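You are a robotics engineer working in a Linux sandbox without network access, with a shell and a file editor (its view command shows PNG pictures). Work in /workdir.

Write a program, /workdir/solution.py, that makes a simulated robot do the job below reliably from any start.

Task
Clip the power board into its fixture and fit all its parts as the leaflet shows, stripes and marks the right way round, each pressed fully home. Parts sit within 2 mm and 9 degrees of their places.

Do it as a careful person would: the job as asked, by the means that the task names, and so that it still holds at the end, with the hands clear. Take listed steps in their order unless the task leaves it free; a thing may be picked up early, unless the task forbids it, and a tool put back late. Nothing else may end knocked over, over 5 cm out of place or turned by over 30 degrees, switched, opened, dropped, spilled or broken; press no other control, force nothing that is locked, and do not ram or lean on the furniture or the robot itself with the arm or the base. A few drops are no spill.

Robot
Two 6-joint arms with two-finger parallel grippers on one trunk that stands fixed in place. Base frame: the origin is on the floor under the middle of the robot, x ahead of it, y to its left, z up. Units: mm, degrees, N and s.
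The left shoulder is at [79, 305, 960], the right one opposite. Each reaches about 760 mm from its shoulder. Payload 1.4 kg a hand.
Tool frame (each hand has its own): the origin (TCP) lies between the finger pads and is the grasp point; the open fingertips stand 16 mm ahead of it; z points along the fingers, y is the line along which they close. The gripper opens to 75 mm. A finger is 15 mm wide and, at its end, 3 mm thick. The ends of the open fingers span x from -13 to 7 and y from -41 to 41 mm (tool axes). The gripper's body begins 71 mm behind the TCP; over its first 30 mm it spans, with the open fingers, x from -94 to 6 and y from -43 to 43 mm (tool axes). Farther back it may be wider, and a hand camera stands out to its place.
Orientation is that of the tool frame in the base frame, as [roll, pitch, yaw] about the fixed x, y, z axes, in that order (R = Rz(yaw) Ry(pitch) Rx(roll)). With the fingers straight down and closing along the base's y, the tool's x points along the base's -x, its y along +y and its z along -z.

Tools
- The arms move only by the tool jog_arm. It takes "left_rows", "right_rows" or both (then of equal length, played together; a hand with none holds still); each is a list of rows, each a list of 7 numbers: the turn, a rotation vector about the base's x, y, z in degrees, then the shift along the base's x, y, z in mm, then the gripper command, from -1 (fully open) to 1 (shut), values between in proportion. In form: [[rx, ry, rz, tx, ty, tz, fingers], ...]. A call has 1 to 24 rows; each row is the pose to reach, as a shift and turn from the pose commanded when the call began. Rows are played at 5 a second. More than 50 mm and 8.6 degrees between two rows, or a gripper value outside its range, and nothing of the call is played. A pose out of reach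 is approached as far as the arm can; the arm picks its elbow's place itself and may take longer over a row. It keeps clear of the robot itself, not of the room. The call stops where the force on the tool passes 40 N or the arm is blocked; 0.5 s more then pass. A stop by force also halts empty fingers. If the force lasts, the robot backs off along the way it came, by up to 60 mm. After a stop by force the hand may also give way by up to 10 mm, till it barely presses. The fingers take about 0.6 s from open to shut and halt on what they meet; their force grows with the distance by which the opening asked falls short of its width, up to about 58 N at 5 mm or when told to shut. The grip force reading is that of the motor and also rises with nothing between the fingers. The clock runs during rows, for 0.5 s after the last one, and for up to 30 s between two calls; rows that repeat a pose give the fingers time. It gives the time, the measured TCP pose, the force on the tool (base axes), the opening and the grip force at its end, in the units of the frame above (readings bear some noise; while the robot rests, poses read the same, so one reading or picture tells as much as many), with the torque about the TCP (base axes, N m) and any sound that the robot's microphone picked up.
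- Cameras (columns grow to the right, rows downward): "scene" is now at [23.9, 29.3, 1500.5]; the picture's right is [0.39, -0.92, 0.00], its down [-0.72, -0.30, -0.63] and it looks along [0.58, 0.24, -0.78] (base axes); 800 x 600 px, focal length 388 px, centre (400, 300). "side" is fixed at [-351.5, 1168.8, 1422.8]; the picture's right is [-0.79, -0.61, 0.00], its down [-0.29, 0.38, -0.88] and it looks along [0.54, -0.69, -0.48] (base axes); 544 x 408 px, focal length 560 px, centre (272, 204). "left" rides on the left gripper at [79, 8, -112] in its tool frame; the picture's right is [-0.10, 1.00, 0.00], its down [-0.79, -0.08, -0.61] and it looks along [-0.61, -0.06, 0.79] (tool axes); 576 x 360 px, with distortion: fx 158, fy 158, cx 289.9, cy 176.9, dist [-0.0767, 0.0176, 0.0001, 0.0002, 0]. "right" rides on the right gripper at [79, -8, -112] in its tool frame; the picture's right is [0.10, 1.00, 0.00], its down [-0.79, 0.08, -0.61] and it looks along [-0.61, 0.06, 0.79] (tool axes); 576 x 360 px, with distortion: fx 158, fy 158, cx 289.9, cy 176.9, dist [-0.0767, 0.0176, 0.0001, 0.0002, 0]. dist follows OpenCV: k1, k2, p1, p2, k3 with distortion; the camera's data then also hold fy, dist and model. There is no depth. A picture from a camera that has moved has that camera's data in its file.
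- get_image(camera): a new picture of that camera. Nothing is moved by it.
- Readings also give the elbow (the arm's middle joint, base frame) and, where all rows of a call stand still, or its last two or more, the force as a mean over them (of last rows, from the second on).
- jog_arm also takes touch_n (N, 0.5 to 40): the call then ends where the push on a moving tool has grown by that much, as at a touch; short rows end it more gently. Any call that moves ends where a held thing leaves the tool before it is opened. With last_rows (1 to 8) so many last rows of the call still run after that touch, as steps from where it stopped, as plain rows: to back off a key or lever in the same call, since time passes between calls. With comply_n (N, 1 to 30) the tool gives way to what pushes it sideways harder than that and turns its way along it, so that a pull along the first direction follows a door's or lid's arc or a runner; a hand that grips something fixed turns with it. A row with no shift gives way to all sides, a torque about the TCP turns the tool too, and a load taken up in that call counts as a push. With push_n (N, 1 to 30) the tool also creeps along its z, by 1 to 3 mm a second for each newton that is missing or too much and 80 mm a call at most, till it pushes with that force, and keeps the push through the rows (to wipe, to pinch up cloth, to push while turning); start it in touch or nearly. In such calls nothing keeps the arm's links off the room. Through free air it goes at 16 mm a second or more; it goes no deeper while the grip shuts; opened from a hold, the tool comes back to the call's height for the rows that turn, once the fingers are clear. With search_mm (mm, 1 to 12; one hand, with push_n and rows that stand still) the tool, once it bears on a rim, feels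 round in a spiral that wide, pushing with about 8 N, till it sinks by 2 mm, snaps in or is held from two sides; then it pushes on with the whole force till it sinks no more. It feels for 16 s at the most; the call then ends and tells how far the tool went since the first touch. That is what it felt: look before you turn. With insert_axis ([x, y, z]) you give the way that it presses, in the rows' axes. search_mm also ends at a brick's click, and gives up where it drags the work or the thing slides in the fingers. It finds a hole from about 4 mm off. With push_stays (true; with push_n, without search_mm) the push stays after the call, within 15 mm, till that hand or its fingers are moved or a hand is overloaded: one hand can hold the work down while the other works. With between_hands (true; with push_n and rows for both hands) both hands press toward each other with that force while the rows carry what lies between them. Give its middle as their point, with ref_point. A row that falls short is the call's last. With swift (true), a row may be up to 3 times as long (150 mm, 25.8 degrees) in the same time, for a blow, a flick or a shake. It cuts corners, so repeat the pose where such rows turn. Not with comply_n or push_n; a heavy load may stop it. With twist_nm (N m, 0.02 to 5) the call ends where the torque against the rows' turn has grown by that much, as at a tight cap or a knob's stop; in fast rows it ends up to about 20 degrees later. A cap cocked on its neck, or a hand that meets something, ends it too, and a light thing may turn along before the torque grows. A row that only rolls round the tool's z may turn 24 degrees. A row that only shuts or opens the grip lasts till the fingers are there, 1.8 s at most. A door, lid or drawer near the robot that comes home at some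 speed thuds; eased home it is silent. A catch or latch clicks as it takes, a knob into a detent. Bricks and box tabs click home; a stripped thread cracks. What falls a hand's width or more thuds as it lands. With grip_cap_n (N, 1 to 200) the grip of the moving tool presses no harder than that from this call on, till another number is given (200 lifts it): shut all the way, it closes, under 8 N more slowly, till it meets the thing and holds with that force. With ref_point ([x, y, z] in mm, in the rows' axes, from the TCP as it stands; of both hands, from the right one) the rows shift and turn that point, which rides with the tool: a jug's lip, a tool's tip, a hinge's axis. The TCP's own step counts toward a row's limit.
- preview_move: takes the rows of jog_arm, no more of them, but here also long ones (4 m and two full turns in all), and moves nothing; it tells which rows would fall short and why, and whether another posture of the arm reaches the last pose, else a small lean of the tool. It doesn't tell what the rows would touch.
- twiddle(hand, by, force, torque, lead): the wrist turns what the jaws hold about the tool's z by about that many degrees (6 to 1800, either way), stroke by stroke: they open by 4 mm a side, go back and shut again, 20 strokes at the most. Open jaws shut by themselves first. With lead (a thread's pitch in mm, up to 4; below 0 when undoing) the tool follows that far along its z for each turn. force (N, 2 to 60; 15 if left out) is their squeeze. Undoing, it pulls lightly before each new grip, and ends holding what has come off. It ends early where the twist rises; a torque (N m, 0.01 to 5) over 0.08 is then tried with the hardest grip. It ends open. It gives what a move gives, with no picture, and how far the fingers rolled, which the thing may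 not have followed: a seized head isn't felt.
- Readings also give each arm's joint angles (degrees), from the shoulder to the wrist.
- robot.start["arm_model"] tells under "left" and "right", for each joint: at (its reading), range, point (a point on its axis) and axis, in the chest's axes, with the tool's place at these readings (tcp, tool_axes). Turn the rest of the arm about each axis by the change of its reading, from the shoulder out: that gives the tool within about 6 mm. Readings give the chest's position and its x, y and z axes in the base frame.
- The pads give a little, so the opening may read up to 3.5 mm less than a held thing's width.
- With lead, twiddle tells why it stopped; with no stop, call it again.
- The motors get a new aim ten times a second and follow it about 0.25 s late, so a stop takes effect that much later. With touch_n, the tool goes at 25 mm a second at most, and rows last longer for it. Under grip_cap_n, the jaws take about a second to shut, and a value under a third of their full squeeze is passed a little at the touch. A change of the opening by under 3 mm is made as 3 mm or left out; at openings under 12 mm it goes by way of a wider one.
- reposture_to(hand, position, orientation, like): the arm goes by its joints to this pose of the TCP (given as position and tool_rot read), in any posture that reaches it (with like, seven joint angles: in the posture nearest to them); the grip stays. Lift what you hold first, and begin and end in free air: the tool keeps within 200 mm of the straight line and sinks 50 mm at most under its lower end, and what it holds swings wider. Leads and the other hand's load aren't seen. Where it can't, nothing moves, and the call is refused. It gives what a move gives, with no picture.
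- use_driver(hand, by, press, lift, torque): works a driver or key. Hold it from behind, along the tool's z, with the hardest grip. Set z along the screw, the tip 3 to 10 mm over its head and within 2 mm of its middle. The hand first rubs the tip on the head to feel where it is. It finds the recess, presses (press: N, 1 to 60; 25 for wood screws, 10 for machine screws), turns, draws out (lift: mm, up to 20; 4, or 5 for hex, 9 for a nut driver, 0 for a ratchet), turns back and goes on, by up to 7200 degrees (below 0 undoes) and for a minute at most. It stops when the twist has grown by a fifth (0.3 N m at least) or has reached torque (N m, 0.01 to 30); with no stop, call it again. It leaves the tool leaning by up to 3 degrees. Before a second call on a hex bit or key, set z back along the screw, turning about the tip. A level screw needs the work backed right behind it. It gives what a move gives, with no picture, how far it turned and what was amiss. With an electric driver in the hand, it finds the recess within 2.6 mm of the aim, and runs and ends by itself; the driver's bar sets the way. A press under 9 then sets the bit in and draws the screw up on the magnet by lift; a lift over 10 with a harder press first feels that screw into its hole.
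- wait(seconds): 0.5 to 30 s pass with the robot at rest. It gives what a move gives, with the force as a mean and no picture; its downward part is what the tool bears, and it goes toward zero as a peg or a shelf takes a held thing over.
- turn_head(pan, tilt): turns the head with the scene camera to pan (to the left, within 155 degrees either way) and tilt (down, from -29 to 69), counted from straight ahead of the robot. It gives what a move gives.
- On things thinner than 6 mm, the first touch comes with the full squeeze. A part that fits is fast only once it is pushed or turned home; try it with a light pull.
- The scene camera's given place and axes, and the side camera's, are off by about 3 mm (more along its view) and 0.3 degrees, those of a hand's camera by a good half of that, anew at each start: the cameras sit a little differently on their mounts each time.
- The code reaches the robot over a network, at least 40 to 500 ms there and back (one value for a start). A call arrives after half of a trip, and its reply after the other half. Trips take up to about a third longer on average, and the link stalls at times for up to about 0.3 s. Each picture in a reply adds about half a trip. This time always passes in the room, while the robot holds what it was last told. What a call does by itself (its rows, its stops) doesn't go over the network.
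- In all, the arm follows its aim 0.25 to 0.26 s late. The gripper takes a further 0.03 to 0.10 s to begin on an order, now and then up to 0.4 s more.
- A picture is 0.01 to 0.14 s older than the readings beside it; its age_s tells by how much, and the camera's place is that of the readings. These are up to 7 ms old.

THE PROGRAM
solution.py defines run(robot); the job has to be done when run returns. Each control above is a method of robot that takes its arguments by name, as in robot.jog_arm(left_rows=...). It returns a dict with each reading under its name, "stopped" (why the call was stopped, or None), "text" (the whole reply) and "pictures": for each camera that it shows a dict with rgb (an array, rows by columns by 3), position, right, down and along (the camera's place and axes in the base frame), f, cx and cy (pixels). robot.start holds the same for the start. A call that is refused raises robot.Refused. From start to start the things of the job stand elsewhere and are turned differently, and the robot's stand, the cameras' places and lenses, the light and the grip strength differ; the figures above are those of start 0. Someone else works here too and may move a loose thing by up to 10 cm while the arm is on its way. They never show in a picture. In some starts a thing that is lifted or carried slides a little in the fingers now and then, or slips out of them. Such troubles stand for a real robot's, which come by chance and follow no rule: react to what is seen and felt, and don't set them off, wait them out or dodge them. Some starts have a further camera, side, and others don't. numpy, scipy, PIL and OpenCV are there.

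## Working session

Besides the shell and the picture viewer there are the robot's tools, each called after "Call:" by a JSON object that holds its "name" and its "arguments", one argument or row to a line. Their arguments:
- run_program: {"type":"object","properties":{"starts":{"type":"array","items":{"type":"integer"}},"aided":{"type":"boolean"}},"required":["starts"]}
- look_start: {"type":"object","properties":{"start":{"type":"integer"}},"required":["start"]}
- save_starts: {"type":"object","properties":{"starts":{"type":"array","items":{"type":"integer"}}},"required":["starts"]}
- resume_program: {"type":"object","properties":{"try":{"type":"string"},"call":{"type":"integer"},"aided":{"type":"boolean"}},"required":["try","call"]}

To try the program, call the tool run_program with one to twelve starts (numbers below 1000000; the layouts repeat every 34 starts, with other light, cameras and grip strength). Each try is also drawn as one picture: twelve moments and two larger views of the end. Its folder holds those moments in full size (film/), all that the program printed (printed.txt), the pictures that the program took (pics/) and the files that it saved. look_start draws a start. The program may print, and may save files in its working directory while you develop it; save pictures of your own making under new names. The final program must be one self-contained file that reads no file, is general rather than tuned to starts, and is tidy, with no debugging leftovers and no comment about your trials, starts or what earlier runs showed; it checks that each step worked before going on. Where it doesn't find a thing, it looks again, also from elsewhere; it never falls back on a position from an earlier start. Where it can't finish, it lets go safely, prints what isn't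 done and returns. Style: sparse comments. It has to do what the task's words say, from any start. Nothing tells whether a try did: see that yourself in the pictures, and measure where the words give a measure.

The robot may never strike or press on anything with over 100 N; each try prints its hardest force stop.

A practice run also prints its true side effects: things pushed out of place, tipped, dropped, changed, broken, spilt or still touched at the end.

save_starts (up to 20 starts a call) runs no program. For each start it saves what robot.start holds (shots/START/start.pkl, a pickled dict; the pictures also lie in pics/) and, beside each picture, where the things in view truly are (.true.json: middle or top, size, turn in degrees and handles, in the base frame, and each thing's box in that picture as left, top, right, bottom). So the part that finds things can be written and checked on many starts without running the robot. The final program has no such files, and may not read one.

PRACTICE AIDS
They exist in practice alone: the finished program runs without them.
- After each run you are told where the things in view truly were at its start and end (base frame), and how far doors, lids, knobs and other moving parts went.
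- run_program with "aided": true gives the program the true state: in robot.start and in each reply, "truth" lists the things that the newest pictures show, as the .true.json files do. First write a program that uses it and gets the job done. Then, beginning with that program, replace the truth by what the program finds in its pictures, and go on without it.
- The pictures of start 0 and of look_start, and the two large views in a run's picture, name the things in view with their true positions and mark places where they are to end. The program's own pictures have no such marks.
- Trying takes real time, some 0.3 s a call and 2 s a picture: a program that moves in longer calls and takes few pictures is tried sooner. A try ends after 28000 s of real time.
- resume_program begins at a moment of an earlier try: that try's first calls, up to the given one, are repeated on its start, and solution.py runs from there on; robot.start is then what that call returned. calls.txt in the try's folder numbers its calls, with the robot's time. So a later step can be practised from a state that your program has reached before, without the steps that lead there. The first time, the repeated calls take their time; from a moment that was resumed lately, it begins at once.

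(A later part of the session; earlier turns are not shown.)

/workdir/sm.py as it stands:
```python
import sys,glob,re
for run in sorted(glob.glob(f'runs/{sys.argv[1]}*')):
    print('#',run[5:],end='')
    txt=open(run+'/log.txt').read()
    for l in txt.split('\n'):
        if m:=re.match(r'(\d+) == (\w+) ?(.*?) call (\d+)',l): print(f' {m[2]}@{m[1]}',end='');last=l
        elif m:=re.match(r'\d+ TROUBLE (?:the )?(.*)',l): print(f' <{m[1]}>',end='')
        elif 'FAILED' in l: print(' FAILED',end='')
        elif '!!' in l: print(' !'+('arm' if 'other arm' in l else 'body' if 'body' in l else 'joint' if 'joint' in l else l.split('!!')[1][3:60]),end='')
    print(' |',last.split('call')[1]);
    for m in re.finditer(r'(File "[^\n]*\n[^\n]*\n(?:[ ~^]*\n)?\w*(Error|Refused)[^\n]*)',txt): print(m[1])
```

```bash
cd /workdir; python sm.py 053; for d in runs/053_*; do echo $d $(stat -c %Y $d/start.pkl) $(stat -c %Y $d/log.txt) $(wc -l < $d/calls.txt) $(ls $d/pics | grep -c png); done; tail -3 runs/053_start533/log.txt
```

```text
# 053_start523 0@0 1@115 <regulator is not where it was @attempt.clear_fixture.check> 2@240 <there is no good grasp on the board @attempt.lay_board> !arm <fuse is not where it was @lay_board.clear_fixture.check> <there is no good grasp on the board @attempt.lay_board> <header is not where it was @lay_board.clear_fixture.check> <header is not where it was @lay_board.clear_fixture.check> <fuse is not where it was @lay_board.clear_fixture.check> 3@1122 4@1135 5@1172 6@1186 7@1201 8@2025 9@2210 <fuse doesn't snap in @fill.fit_part.insert> !heard: snap'] 10@2379 <choke doesn't go in @go_on_to.fill.fit_part> <choke has to be gripped anew @attempt.go_on_to.fill> <choke has to be gripped anew @attempt.go_on_to.fill> 11@2886 <there is nowhere to put the small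 capacitor down @go_on_to.fill.fit_part> <there is nowhere to put the small capacitor down @go_on_to.fill.fit_part> 12@3205 13@3410 14@3517 15@3596 !heard: snap'] 16@3724 !heard: snap'] 17@3866 18@3934 <regulator doesn't go in @go_on_to.fill.fit_part> 19@4147 end@4174 |  1923 cpu 1218 MB 274
# 053_start524 0@0 1@122 2@282 3@315 4@331 5@346 6@362 7@383 8@548 9@680 !arm <fuse doesn't snap in @fill.fit_part.insert> <fuse doesn't snap in @fill.fit_part.insert> !stopped in row 5 (left hand): the held thing left the too <left hand lost its hold @lift.glide.follow [ 35  23 117  18  15  32] [-74  12  87  72   1   1]> !heard: snap'] <header doesn't sit right @fill.fit_part.insert> <header is not where it was @fill.fit_part.check> <header has to be gripped anew @attempt.go_on_to.fill> 10@1484 11@1545 12@1654 13@1784 14@1866 15@1960 !heard: snap'] 16@2114 !heard: snap'] 17@2228 !stopped in row 5 (left hand): the held thing left the too <left hand lost its hold @lift.glide.follow [ 36  14 139   6 -47 -63] [-74  11  86  72   0   1]> 18@2336 !heard: snap'] 19@2488 !heard: snap'] 20@2604 !stopped in row 3 (right hand): the arm was blocked; the c <large capacitor doesn't go in @go_on_to.fill.fit_part> !heard: snap'] 21@3020 22@3052 end@3059 |  1591 cpu 589 MB 295
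# 053_start525 0@0 1@74 2@151 <board is not where it was @attempt.lay_board.check> 3@259 4@275 5@289 6@304 7@326 8@492 9@599 !heard: snap'] 10@751 11@839 12@967 13@1083 14@1194 15@1274 !heard: snap'] 16@1383 !heard: snap'] 17@1574 18@1672 !heard: snap'] 19@1892 <large capacitor doesn't go in @go_on_to.fill.fit_part> <large capacitor doesn't go in @go_on_to.fill.fit_part> <large capacitor is not where it was @set_aside.put_down.check> !heard: snap'] 20@2572 <large capacitor doesn't go in @go_on_to.fill.fit_part> !heard: snap'] 21@3188 22@3208 end@3222 |  1684 cpu 601 MB 299
# 053_start531 0@0 1@99 2@155 3@208 4@225 5@244 6@263 7@294 8@503 9@614 !stopped in row 3 (left hand): the force on the tool passe <left hand was stopped @insert.snap_in.poke [23 78 29 85 -2 24] [  8  52  72  42 -35  91]> !heard: snap'] 10@1038 11@1146 12@1294 <small capacitor is stuck @fetch.set_aside.pick> 13@1508 14@1596 15@1788 !heard: snap'] 16@1943 !heard: snap'] 17@2090 <transformer can't be got at @fetch.set_aside.shove> <transformer can't be got at @fetch.set_aside.shove> <transformer can't be got at @fetch.set_aside.shove> <transformer can't be got at @fetch.set_aside.shove> <transformer can't be got at @fetch.set_aside.shove> <transformer can't be got at @fetch.set_aside.shove> <transformer can't be got at @fetch.set_aside.shove> <transformer can't be got at @fetch.set_aside.shove> <transformer can't be got at @fetch.set_aside.shove> <transformer can't be got at @fetch.set_aside.shove> 18@2446 !heard: snap'] 19@2600 !heard: snap'] 20@2772 !heard: snap'] 21@2922 <transformer can't be got at @fetch.set_aside.shove> <transformer can't be got at @fetch.set_aside.shove> <transformer can't be got at @fetch.set_aside.shove> <transformer can't be got at @fetch.set_aside.shove> <transformer can't be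 got at @fetch.set_aside.shove> <transformer can't be got at @fetch.set_aside.shove> <transformer can't be got at @fetch.set_aside.shove> <transformer can't be got at @fetch.set_aside.shove> <transformer can't be got at @fetch.set_aside.shove> <transformer can't be got at @fetch.set_aside.shove> 22@3296 end@3307 |  1420 cpu 711 MB 269
# 053_start533 0@0 1@135 2@383 3@443 4@454 5@468 6@491 7@509 8@617 <header has to be gripped anew @attempt.go_on_to.fill> 9@838 <fuse doesn't snap in @fill.fit_part.insert> <fuse is not where it was @fetch.set_aside.pick> <fuse is not where it was @fetch.set_aside.pick> <fuse is not where it was @fetch.set_aside.pick> <fuse is not where it was @fetch.set_aside.pick> !stopped in row 2 (left hand): the force on the tool passe !heard: snap'] 10@1584 11@1666 12@1831 <small capacitor has to be gripped anew @attempt.go_on_to.fill> 13@2000 14@2055 15@2118 !heard: snap'] 16@2224 !heard: snap'] 17@2326 18@2402 !heard: snap'] 19@2543 !heard: snap'] 20@2704 !stopped in row 3 (right hand): the arm was blocked; the c <large capacitor doesn't go in @go_on_to.fill.fit_part> !heard: snap'] 21@3069 22@3084 end@3090 |  1634 cpu 663 MB 300
# 053_start534 0@0 1@95 2@209 3@241 4@257 5@273 6@296 7@312 8@450 <header has to be gripped anew @attempt.go_on_to.fill> <left hand doesn't get to where it should @insert.travel.arrive [ 40  47  77  17  -8 -38] [-74  12  86  72   0   1]> <left hand doesn't get to where it should @insert.travel.arrive [ 34  38  90  -1 -24 -10] [-74  11  87  72   0   1]> <left hand doesn't get to where it should @insert.travel.arrive [ 33  41  87   2 -26 -15] [-74  11  87  72   0   1]> <left hand doesn't get to where it should @insert.travel.arrive [ 32  45  84   5 -29 -21] [-74  11  87  72   0   1]> <left hand doesn't get to where it should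 @insert.travel.arrive [ 38  33 104  -7 -10 -33] [-74  12  86  72   0   1]> <left hand doesn't get to where it should @insert.travel.arrive [ 38  30 102  -2 -10 -34] [-74  12  86  72   0   1]> <left hand doesn't get to where it should @insert.travel.arrive [ 37  35  97   1 -14 -35] [-74  12  86  72   0   1]> <left hand doesn't get to where it should @insert.travel.arrive [ 32  50  77  18 -37 -61] [-74  12  86  72   0   1]> <left hand doesn't get to where it should @insert.travel.arrive [ 32  48  75  23 -38 -61] [-74  12  86  72   0   1]> 9@950 !heard: snap'] 10@1038 11@1106 12@1311 13@1498 <relay is not where it was @fill.fit_part.check> 14@1600 <relay is not where it was @fill.fit_part.check> <relay is not where it was @fill.fit_part.check> <relay is not where it was @fill.fit_part.check> <relay is not where it was @fill.fit_part.check> <relay is not where it was @fill.fit_part.check> 15@4233 end@4248 |  1566 cpu 1621 MB 257
# 053_start535 0@0 1@78 <large capacitor is not where it was @set_aside.pick.check> 2@496 3@545 4@570 5@595 6@616 7@632 8@752 9@858 !heard: snap'] 10@981 <choke doesn't go in @go_on_to.fill.fit_part> 11@1105 12@1208 13@1343 !arm 14@1440 15@1526 !heard: snap'] 16@1640 !heard: snap'] 17@1770 18@1872 !heard: snap'] 19@2010 !heard: snap'] 20@2219 !heard: snap'] 21@2392 22@2418 end@2422 |  1196 cpu 556 MB 305
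# 053_start536 0@0 1@97 2@175 3@211 4@225 5@240 6@257 7@285 8@444 !stopped in row 10 (left hand): the held thing left the to <left hand lost its hold @meet.travel.follow [ 14  39  85  49   3 -66] [-74  11  86  72   0   1]> 9@741 !heard: snap'] 10@835 11@883 12@992 13@1160 14@1268 15@1372 !heard: snap'] 16@1502 !heard: snap'] 17@1680 !stopped in row 5 (right hand): the held thing left the to <right hand lost its hold @lift.glide.follow [ 10  62  51  65 -44 -92] [ 8 65 42 86 11 66]> !heard: thud'] <no transformer is to be seen @go_on_to.fill.fit_part> <no transformer is to be seen @go_on_to.fill.fit_part> <no transformer is to be seen @go_on_to.fill.fit_part> <no transformer is to be seen @go_on_to.fill.fit_part> <no transformer is to be seen @go_on_to.fill.fit_part> <no transformer is to be seen @go_on_to.fill.fit_part> <no transformer is to be seen @go_on_to.fill.fit_part> <no transformer is to be seen @go_on_to.fill.fit_part> <no transformer is to be seen @go_on_to.fill.fit_part> 18@2676 !heard: snap'] 19@2818 !heard: snap'] 20@2972 <large capacitor doesn't go in @go_on_to.fill.fit_part> !heard: thud', 'stopped in row 9 (left hand): the held thi <left hand lost its hold @meet.travel.follow [ 60  41 108 -59  61 -27] [  6  52  76  10 -39  97]> !heard: thud'] <no large capacitor is to be seen @go_on_to.fill.fit_part> <no large capacitor is to be seen @go_on_to.fill.fit_part> 21@4157 end@4166 |  1845 cpu 1271 MB 291
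# 053_start537 0@0 1@95 2@167 3@216 4@235 5@252 6@271 7@297 8@465 9@651 !heard: snap'] 10@755 11@848 12@1081 13@1245 14@1357 15@1455 !heard: snap'] 16@1620 !heard: snap'] 17@1770 18@1898 <regulator doesn't go in @go_on_to.fill.fit_part> !heard: snap'] 19@2238 !heard: snap'] 20@2440 !stopped in row 5 (right hand): the held thing left the to <right hand lost its hold @lift.glide.follow [-75  12  86  72   0   1] [59 67 41 74  0 41]> !heard: snap'] 21@2684 22@2717 end@2728 |  1280 cpu 376 MB 295
# 053_start541 0@0 1@196 2@301 3@385 4@418 5@438 6@460 7@481 8@629 9@720 !heard: snap'] 10@879 11@1011 12@1144 13@1282 14@1366 15@1430 !heard: snap'] !heard: pop'] <four-way terminal doesn't sit right @fill.fit_part.insert> !stopped in row 2 (right hand): the force on the tool pass !heard: snap'] <relay doesn't sit right @fill.fit_part.insert> !heard: thud, thud'] !heard: thud, thud, thud, thud'] <relay is not where it was @fit_part.fetch.pick> <relay doesn't go in @go_on_to.fill.fit_part> <relay doesn't go in @go_on_to.fill.fit_part> <relay doesn't go in @go_on_to.fill.fit_part> <relay doesn't go in @go_on_to.fill.fit_part> <relay doesn't go in @go_on_to.fill.fit_part> <relay doesn't go in @go_on_to.fill.fit_part> <relay doesn't go in @go_on_to.fill.fit_part> 16@2807 <relay doesn't go in @go_on_to.fill.fit_part> <relay doesn't go in @go_on_to.fill.fit_part> <relay doesn't go in @go_on_to.fill.fit_part> FAILED |  1526 cpu 468 MB 276
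# 053_start542 0@0 1@84 2@156 3@199 4@216 5@230 6@245 7@266 8@424 9@526 <fuse doesn't snap in @fill.fit_part.insert> <fuse doesn't snap in @fill.fit_part.insert> !heard: snap'] 10@879 11@948 12@1084 13@1264 14@1390 15@1476 !heard: snap'] 16@1608 !heard: snap'] 17@1745 18@1804 !heard: snap'] 19@2014 !heard: snap'] 20@2204 !heard: snap'] 21@2431 22@2457 end@2462 |  1258 cpu 398 MB 294
# 053_start543 0@0 1@77 2@148 3@188 4@217 5@235 6@257 7@273 8@435 9@603 !heard: snap'] 10@678 11@741 12@872 13@1004 14@1088 15@1208 !heard: snap'] 16@1336 !heard: snap'] 17@1451 18@1534 !heard: snap'] 19@1676 <large capacitor is not where it was @fill.fit_part.check> !stopped in row 3 (left hand): the arm was blocked (hand o !stopped in row 2 (left hand): the force on the tool passe !stopped in row 3 (right hand): the arm was blocked (hand  <large capacitor doesn't sit right @fill.fit_part.insert> !stopped in row 3 (left hand): the arm was blocked; the co !heard: snap'] !left hand out of reach, approached as far as the arm can: 20@2155 !heard: snap'] 21@2331 22@2345 end@2350 |  1257 cpu 400 MB 304
runs/053_start523 1799098102 1799107028 1923 601
runs/053_start524 1799098136 1799106013 1591 424
runs/053_start525 1799098170 1799106828 1684 442
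runs/053_start531 1799098173 1799105636 1420 398
runs/053_start533 1799098169 1799105459 1634 442
runs/053_start534 1799098139 1799106238 1566 551
runs/053_start535 1799098134 1799104013 1196 337
runs/053_start536 1799098102 1799107866 1845 548
runs/053_start537 1799098100 1799105051 1280 328
runs/053_start541 1799098167 1799108443 1827 484
runs/053_start542 1799098100 1799104359 1258 328
runs/053_start543 1799098138 1799104582 1257 319
3084   sits True 1 [-0.3 -0.1  1.6  0.  -0.2  0.1] 40
3084 == 22 take the hands clear call 1633 cpu 663 MB 300
3090 == end call 1634 cpu 663 MB 300
```

```bash
cd /workdir; cat src/j_job.py; cat exp.py | head -70
```

```text
# ---------------------------------------------------------------- the job

PATIENCE = 4000


class Job(Worker):
    mishap, filled, unseen, obstructed = None, (), (), False

    def resting_places(self, part, rests):
        """Poses in which a part can be left for the time being, and what each costs."""
        spots = apply(self.fixture.T, [(x, y, 0) for x in range(-340, 341, 20) for y in range(-185, 150, 20)]) * (1, 1, 0) + TABLE * UP
        if part is self.board:
            return self.board_places(spots)
        room = clearance(pose(None, spots), np.array([(0, 0, 4, 0.0)]), self.obstacles(part), 70.0)
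        cost = np.where((room > 30) & self.bare(spots), 25 / np.maximum(room, 1) + norm((spots - (390, 0, 0))[:, :2], axis=1) / 250, np.inf)
        cost += 1.5 * self.exposure(spots)
        spots, cost = (a[draw(cost, min(25, np.isfinite(cost).sum()))] for a in (spots, cost))
        turns = pose(rz(rad(np.arange(0, 360, 20)))) @ np.array(rests)[:, None]
        places = pose(None, spots)[:, None] @ turns.reshape(-1, 4, 4)
        return places.reshape(-1, 4, 4), np.repeat(cost, places.shape[1])

    def board_places(self, spots):
        """The same for the board: across the fixture, on the table, or on what lies flat there."""
        across = self.fixture.T @ pose(rz(rad([s * a for s in (-1, 1) for a in range(60, 121, 15)])), (0, 0, 5.8))
        flat = pose(rz(CHANCE.uniform(0, 2 * math.pi, 4000)), CHANCE.choice(spots, 4000) + 1.6 * UP)
        flat = flat[np.all([Map.at(self.top, apply(flat, corner)) for corner in BOARD_CORNERS], 0)]
        things = [thing for thing in self.obstacles(self.board) if all(thing is not prop for prop in self.props)]
        low, high = (clearance(shifted(flat, z * UP), rim(BOARD.model, np.eye(4)), things, 8.0) > 6 for z in (0, 15))
        sets = across[:0] if self.obstructed else across, flat[low & high], shifted(flat[~low & high], 9 * UP)
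        return np.concatenate(sets), np.repeat((0, 1, 2), [len(places) for places in sets])

    def set_aside(self, part, goal):
        """Moves a part to where it can be taken up well for its goal."""
        if not part.holder:
            arm, G = min(((arm, self.rough_picks(arm, part)) for arm in self.arms.values()), key=lambda o: o[1].cost.min(initial=np.inf))
            if not len(G):
                return self.shove(part)
            if not self.pick(arm, part, G[:1]):
                return
            self.examine(View(self, arm), part)
        arm, kind = part.holder, part.kind
        hanging = [aim(0, lean)[2] @ part.T[:3, :3] for lean in (0, 25)]
        for rests in ([rest @ S for rest in kind.steady for S in kind.alike[:24:2]], [part.model.resting(-up) for up in hanging]):
            places, cost = self.resting_places(part, rests)
            for drop in (0, 4, 10):
                ways = Grasps(shifted(places, drop * UP) @ inv(part.T), np.full(len(places), part.width), cost)
                if len(ways := ways.plus(self.reach(arm, part, ways, np.eye(4)[None], 12, 3 * (not drop))[0]).sample(200)):
                    return self.put_down(part, self.best_place(part, goal, shifted(ways.T @ part.T, -drop * UP), ways.cost / 2)[1])
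        raise Trouble(f"there is nowhere to put the {part.name} down")

    def fetch(self, part, goal):
        """Takes a part up by a grasp that leads on to its goal; moves it first where that pays."""
        for limit in (2.2, 3.5, 6, 12):
            cost, arm, grasp = self.first_grasp(part, goal)
            self.planned(part, cost, arm, grasp)
            rest = max(part.kind.steady, key=lambda T: T[2, :3] @ part.T[2, :3])
            if cost > limit and self.best_place(part, goal, self.resting_places(part, [rest])[0])[0] + 1 < cost or cost > limit + 3:
                self.set_aside(part, goal)
            elif self.pick(arm, part, grasp):
                return
        raise Trouble(f"there is no good grasp on the {part.name}")

    def planned(self, *a):
        pass

    def get_bearings(self):
        places = self.survey()
        for arm in self.arms.values():
            if not arm.calibrated:
                self.park(self.other(arm))
                self.calibrate(arm)
        self.inspect(places)

    def clear_fixture(self):
        for _ in range(12):
            if not self.board:
                self.inspect(self.survey())
            if not self.blocking():
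                self.inspect([place for place in self.overlook(self.fixture, 9 if self.mishap else 13) if self.in_fixture(place)])
            if not self.blocking():
                return
            part = min(self.blocking(), key=self.hardness)
            if not part.holder:
                self.check(part)
            if part in self.blocking():
                self.set_aside(part, self.fixture.T @ SEAT @ next(s for s in SLOTS if s.kind == part.name).entry)
        raise Trouble("the fixture doesn't get empty")

    def blocking(self):
        return [part for part in self.parts if part.holder or self.in_fixture(part.middle)]

    def hardness(self, part):
        return 0 if part.holder else min(self.picks(arm, part).cost.min(initial=99) for arm in self.arms.values())

    def lay_board(self):
        if not self.board or self.mishap and not self.board.holder and not self.in_fixture(self.board.middle):
            self.clear_fixture()
        board, fixture = self.board, self.fixture
        if not board.holder:
            self.check(board)
            self.fetch(board, fixture.T @ SEAT)
        arm = board.holder
        self.examine(View(self, arm), board)
        if self.obstructed or not np.isfinite(self.fitting(arm, board, fixture.T @ SEAT, board.grasp)[0][0]):
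            try:
                self.set_aside(board, fixture.T @ SEAT)
            finally:
                self.obstructed = False
            raise Trouble("the board has to be gripped anew")
        self.make_way(arm, fixture.T[:3, 3])
        self.travel(arm, shifted(fixture.T, 28 * UP) @ inv(board.T))

        def look():
            view = View(self, arm)
            view.observe(fixture)
            self.belief.blur(board, board.doubt(1, 1))
            self.examine(view, board)

        look()
        arm.settle(shifted(fixture.T, 22 * UP) @ inv(board.T), 1.5)
        look()
        hunt, self.obstructed = Hunt(self, board, fixture, SEAT, 3, spread(0.7, 0.3)), True
        for _ in range(14):
            hunt.level = 3
            hunt.dab(4)
            if hunt.landings[-1, 3] < 1.8:
                break
        else:
            hunt.leave()
            raise Trouble("the board doesn't go into its fixture")
        arm.bear(0, board.middle)
        self.release(board)
        look()
        off = inv(fixture.T @ SEAT) @ board.T
        if norm(off[:2, 3]) > 2 or apply(off, BOARD_CORNERS)[:, 2].max() > 1.8:
            raise Trouble("the board doesn't lie flat in its fixture")
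        self.mounted = True

    def stroke(self, pivot):
        """The hand and the poses with which a clip is turned on from where it stands."""
        turns, best = np.r_[np.arange(min(self.clips[pivot], 80), 88, 6), 93], (np.inf, None, None)
        W = self.fixture.T @ np.array([wing(pivot, turn) for turn in turns])
        for arm, lean, flip in itertools.product(self.arms.values(), range(0, 51, 5), (1, -1)):
            z = aim(deg(math.atan2(W[0, 1, 3] - 300 * SIDE[arm.hand], W[0, 0, 3] - 60)), lean)[:, 2]
            y = flip * unit(np.cross(z, W[:, :3, 0]))
            x = np.cross(y, z)
            T = pose(np.stack([x, y, 0 * x + z], -1), apply(W, (3, 0, 8.5)) - 16 * z - 0.75 * x)
            n = int(np.argmin(np.r_[np.minimum(slack(arm.hand, arm.joints(T)), slack(arm.hand, arm.joints(shifted(T, 25 * UP)))) > 3, False]))
            cost = lean / 12 + 2.5 * (n < len(T)) * (1 - n / 2 / len(T))
            if n >= min(len(T), 4) and cost < best[0]:
                best = cost, arm, T[:n]
        if best[1] is None:
            raise Trouble("a clip is out of reach")
        return best[1:]

    def read_clip(self, arm, pivot):
        view = View(self, arm)
        view.observe(self.board)
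        picture = view.picture()
        found = max((fit(picture, CLIP, self.fixture.T @ wing(pivot, turn), spread(1, (0.3, 0.3, 6)), (0.8, 0, 0)) for turn in range(0, 91, 15)),
                    key=lambda e: e.gain)
        self.note(view, self.board, found)
        self.clips[pivot] = 45 + np.sign(pivot[0] * pivot[1]) * deg(heading(inv(self.fixture.T @ wing(pivot, 45)) @ found.T))

    def shut_clip(self, pivot):
        for _ in range(4):
            arm, poses = self.stroke(pivot)
            self.make_way(arm, poses[0, :3, 3])
            self.travel(arm, shifted(poses[0], 20 * UP), 17)
            self.look(arm, self.board)
            arm.settle(poses[0], 1.2, 6)
            arm.grip(0)
            arm.glide(*poses[1:], poses[-1], step=24)
            arm.grip(17)
            arm.glide(shifted(arm.tool, 25 * UP), step=10)
            self.read_clip(arm, pivot)
            if self.clips[pivot] > 85:
                return
        raise Trouble("a clip doesn't shut")

    def fit_part(self, slot):
        part = next((part for part in self.parts if part.holder and part.name == slot.kind), None)
        if part is None:
            self.let_go()
            part = self.find(slot.kind)
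            if self.check(part) and part.lies_at(self.board.T @ slot.seat, 2.5, 10) and self.reinstate(part, slot):
                return
            self.fetch(part, self.board.T @ slot.entry)
        for _ in range(6):
            if part.gauged is None:
                self.gauge(part)
            goal = self.board.T @ slot.entry
            direct = self.fitting(part.holder, part, goal, part.grasp)[0][0]
            options = self.takings(part, goal) if direct > 2.5 else part.grasp[:0]
            self.planned(part, direct, options.cost.min(initial=np.inf), None)
            if self.hand_over(part, options[options.cost < min(direct, 7)]):
                continue
            if not np.isfinite(direct):
                break
            if self.insert(part, slot):
                return
        self.set_aside(part, goal)
        raise Trouble(f"the {part.name} has to be gripped anew")

    def reinstate(self, part, slot):
        """Counts a part as fitted that a closer look shows in its seat after all, unless it has yet to snap in."""
        if not part.kind.snaps or part.proof == UNPROVEN:
            self.rig.snapped = False
            self.tamp(self.nearer(part.middle), part)
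            if part.kind.snaps and not self.rig.snapped:
                return False
        part.put(self.board.T @ slot.seat, part.doubt(0.3, 0.5))
        part.slot, part.rivals, part.proof = slot, [], SETTLED
        return True

    def vacant(self, slots):
        return [slot for slot in slots if all(part.slot is not slot for part in self.parts)]

    def fill(self, slots):
        """Fits what is missing from some slots, in their order."""
        while vacant := self.vacant(slots):
            self.fit_part(vacant[0])

    def go_on_to(self, slot):
        """Fits a slot's part, and first those that have come loose again."""
        self.fill((*self.filled, slot))
        self.filled += (slot,)

    def look_over(self):
        """Checks every part once more, from both hands."""
        self.fill(SLOTS)
        for part in self.parts:
            part.eyes = []
        for arm in self.arms.values():
            self.make_way(arm, self.board.middle)
            self.face(arm, self.board)
            self.audit(arm)
        self.audit(arm, *[part for part in self.fitted() if not part.eyes])

    def find(self, name):
        if name not in [part.name for part in self.spare()] and self.unseen.count(name) < 2:
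            self.take_stock()
        for part in sorted(self.spare(), key=lambda part: (-min(part.merit, TRUSTED), norm(part.middle - self.fixture.middle))):
            if part.name == name:
                return part
        self.unseen += (name,)
        raise Trouble(f"no {name} is to be seen")

    def recover(self):
        """Takes the hands up into free air, and forgets what they have lost."""
        for arm in self.arms.values():
            load = self.held(arm)
            if load and arm.gap < arm.clamped - 4:
                load.put(load.world, spread(30, 20))
                if load is self.board:
                    self.board = None
                else:
                    self.parts.remove(load)
                arm.grip(30)
            if self.room(arm, arm.tool[None])[0] < 15:
                arm.glide(raised(arm.tool, 40), step=10)

    def let_go(self):
        """Puts down whatever a hand holds."""
        for load in filter(None, map(self.held, self.arms.values())):
            self.set_aside(load, self.goal(load))

    def goal(self, part):
        slots = [slot.entry for slot in self.vacant(SLOTS) if slot.kind == part.name]
        return self.fixture.T @ SEAT @ (slots + [np.eye(4)])[0]

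    def attempt(self, step, tries=10):
        """Does a step, and again after a mishap; gives what kept it from being done, if anything."""
        for k in range(tries):
            try:
                if self.mishap:
                    self.recover()
                if k % 3 == 2:
                    self.let_go()
                step()
                self.mishap = None
                break
            except (Trouble, self.rig.robot.Refused, ValueError, IndexError) as trouble:
                self.mishap = trouble
                self.troubled(trouble)
            if self.overdue:
                break
        return self.mishap

    @property
    def overdue(self):
        return self.rig.reply["t"] > PATIENCE

    def stand_clear(self):
        self.let_go()
        for arm in sorted(self.arms.values(), key=lambda arm: -arm.tip[2]):
            self.park(arm)

    def troubled(self, trouble):
        pass

    def steps(self):
        yield "find the things", self.get_bearings
        yield "empty the fixture", self.clear_fixture
        yield "lay the board in", self.lay_board
        for pivot in PIVOTS:
            yield "shut a clip", partial(self.shut_clip, pivot)
        yield "look round", self.take_stock
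        for slot in SLOTS:
            yield f"fit the {slot.kind}", partial(self.go_on_to, slot)
        yield "see that all parts sit right", self.look_over
        yield "take the hands clear", self.stand_clear


def run(robot):
    job = Job(robot)
    steps = list(job.steps())
    for k, (name, step) in enumerate(steps):
        if mishap := job.attempt(step):
            print(f"Not done: {name} ({mishap}).")
            if job.overdue or not job.mounted or min(job.clips.values()) < 60 and name != "shut a clip":
                print("Not begun:", ", ".join(later for later, _ in steps[k + 1:-1]))
                job.attempt(job.stand_clear)
                return
import sys; sys.path.insert(0,'/workdir')
from lib import *
import resource,pickle,time,os,json,traceback
from dev import fixture_from,things
np.set_printoptions(precision=1,suppress=True,linewidth=200)
NAME={'signal header':'header','cartridge fuse':'fuse','ring choke':'choke','board relay':'relay','finned regulator':'regulator'}
def tw(T): return untwist(T)*[1,1,1,57.3,57.3,57.3]
def show(c,size=200,gam=.7):
    ims=[c.seen,np.where(c.free[...,None],c.drawn,0)]
    k=size/max(c.seen.shape[:2]); ims=[(255*(i.clip(0,255)/255)**gam).astype(np.uint8) for i in ims]
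    return np.hstack([cv2.resize(i[::-1,::-1,::-1],None,fx=k,fy=k,interpolation=cv2.INTER_CUBIC) for i in ims])
CAP=[4200];WALL=[1e99];T0=time.time()
def learned(a,short):
    ways,points=axes(a.hand,links(a.hand,a.q))
    with open('learn.txt','a') as f: print(json.dumps([a.rig.reply['t'],a.hand,a.weight,a.clamped,*[np.round(deg(x),3).tolist() for x in (short,a.droop,a.friction,np.sign(a.lead)/57.2958,np.cross(ways,a.reading[:3,3]-points)[:,2]/1000/STIFFNESS)]]),file=f)
Arm.learned=learned
class Counted:
    "counts the calls, and keeps what stopped them"
    def __init__(s,r,n=0): s.true=[];s.r=r;s.n=n;s.start=r.start;s.Refused=r.Refused;s.log=print
    def __getattr__(s,k):
        def f(**kw):
            s.n+=1;r=getattr(s.r,k)(**kw)
            if r.get('t',0)>CAP[0] or time.time()>WALL[0]: raise SystemExit
            extra=[l[:150] for l in r['text'].split('\n') if l.startswith('stopped') or 'other arm' in l or 'out of reach' in l or 'sound' in l or 'heard' in l]
            if extra: s.log('  !!' if k!='preview_move' else '  ??',extra)
            if k=='get_image' and 'truth' in r: s.true=things(r['truth'])
            return r
        return f
def kindof(n): return Kind(OPEN_FIXTURE) if n=='fixture' else BOARD if n=='board' else KINDS[n]
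class Dev(Job):
    n=0;cheat=True
    def log(s,*a):
        with open('log.txt','a') as f: print(f"{s.rig.reply['t']:.0f}",*[round(float(x),2) if isinstance(x,(float,np.floating)) else x for x in a],file=f)
    def keep(s,view,thing,**kw):
        s.n+=1;p=view.picture(thing)
        if not hasattr(view,'file'): view.file=f'shot{s.n:03d}.png';cv2.imwrite(view.file,p.rgb[...,::-1])
        lab=lambda t:(t.name,t.world)
        pickle.dump(dict(name=thing and thing.name,hand=view.arm.hand,file=view.file,f=p.lens.f,centre=p.lens.centre,dist=p.lens.dist,soft=p.lens.softness,camera=p.camera,T=thing and thing.world,
            tools=[(a.hand,a.gap,a.tool) for a in s.arms.values()],held=getattr(thing,'holder',None) and thing.holder.hand,others=[lab(t) for t in s.parts if t is not thing],**kw),open(f'fit{s.n:03d}.pkl','wb'))
    def offtruth(s,thing,view=None):
        if not hasattr(s,'piv'): s.piv={t['name']:t for n in (startno()%34,) for c in ('scene','side','left','right') if os.path.exists(f:=f'/workdir/shots/{n}/pics/000_{c}.true.json') for t in json.load(open(f))['things'] if 'pivot' in t} if startno()<34 else {}
        true=getattr(view,'true',s.rig.robot.true);s.piv.update({t['name']:t for t in true if 'pivot' in t})
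        mine=[t for t in true if NAME.get(t['name'],t['name'])==thing.name]
        if len({n.split()[1] for n in s.piv})<2 or not mine: return ''
        T=shifted(fixture_from(s.piv.values())[0],-.9*UP)@inv(s.fixture.T)@thing.world;c=apply(T,thing.model.box.centre);t=min(mine,key=lambda t:norm(c-t['centre']))
        d=c-t['centre'];return f"|T {d[0]:.0f} {d[1]:.0f} {d[2]:.0f} y{(deg(heading(T))-t['yaw']+180)%360-180:.0f} t{deg(math.acos(T[2,2].clip(-1,1)))-t['tilt']:.0f}"
    def note(s,view,thing,found):
        s.keep(view,thing,match=found.match,off=s.offtruth(thing,view))
        s.log('  see',s.n,view.arm.hand[0],thing.name[:9],round(found.match,2),int(found.gain),round(found.presence,2),*([tw(inv(view.before)@thing.world).round().astype(int)] if thing.name not in('board','fixture') and getattr(view,'whose',0) is thing else []),s.offtruth(thing,view))
        if found.last: cv2.imwrite(f'fit{s.n:03d}.jpg',show(found.last))
    def weighed(s,part,ways,fits):
        o=sorted(range(len(fits)),key=lambda k:-ways[k][1]-fits[k].gain)
        s.log('  weigh',len(ways),[(k,int(ways[k][1]),int(fits[k].gain)) for k in o[:4]])
    def identified(s,place,found):
        s.keep(View.last,None,place=place,true=View.last.true,k=0);s.log('ident',s.n,place[:2],*[f"{n[:8]} {sc:.0f} M{m:.2f} m{f[0][1].match:.2f} p{f[0][1].presence:.2f} |" for sc,m,n,f in found])
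        for sc,m,n,f in sorted(found,key=lambda e:e[0]):
            if f[0][1].last: cv2.imwrite(f'fit{s.n:03d}.jpg',show(f[0][1].last))
    def furnished(s,f): s.log(' furn',[(int(e.gain),round(float(e.match),2)) for e in f])
    def charted(s,view,odd):
        s.n+=1;p=view.source;cv2.imwrite(f'scene{s.n:03d}.png',p.rgb[...,::-1]);pickle.dump((dict(f=p.lens.f,cx=p.lens.centre[0]+.5,cy=p.lens.centre[1]+.5),p.camera,{h:a.q for h,a in s.arms.items()}),open(f'scene{s.n:03d}.pkl','wb'))
        cv2.imwrite(f'odd{s.n:03d}.jpg',np.vstack([view.picture.rgb[...,::-1].astype(np.uint8),cv2.cvtColor(np.clip(odd*8,0,255).astype(np.uint8),cv2.COLOR_GRAY2BGR)]))
    def dabbed(s,part,k,spot,landed,turn): s.log('  dab',k,spot,landed,turn)
    def pressed(s,arm,push): s.log('  press',push,arm.force,*[tw(inv(s.board.T)@p.world)[:3] for p in s.parts if p.holder])
    def planned(s,part,a,b,G): s.log('plan',part.name,a,getattr(b,'hand',b),G and (G.width[0],tw(G.T[0])))
    def troubled(s,t): s.log('TROUBLE',t if isinstance(t,Trouble) else repr(t),'@'+'.'.join(f.name for f in traceback.extract_tb(t.__traceback__)[-4:-1]),*[deg(a.q).round().astype(int) for a in s.arms.values() if 'hand' in str(t) or 'arm' in str(t)])
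    def truth(s,cam='scene'): return things(s.rig.robot.get_image(camera=cam)['truth'])
    def mark(s,what):
        s.log('==',what,'call',s.rig.robot.n,'cpu',int(time.process_time()),'MB',resource.getrusage(0).ru_maxrss//1024);dump(s,f'state{s.rig.robot.n}.pkl')
    def seize(s,arm,part):
        w=part.world;r=super().seize(arm,part);s.log('  seize',arm.hand,r,arm.gap,part.width,tw(inv(w)@part.world));return r
```

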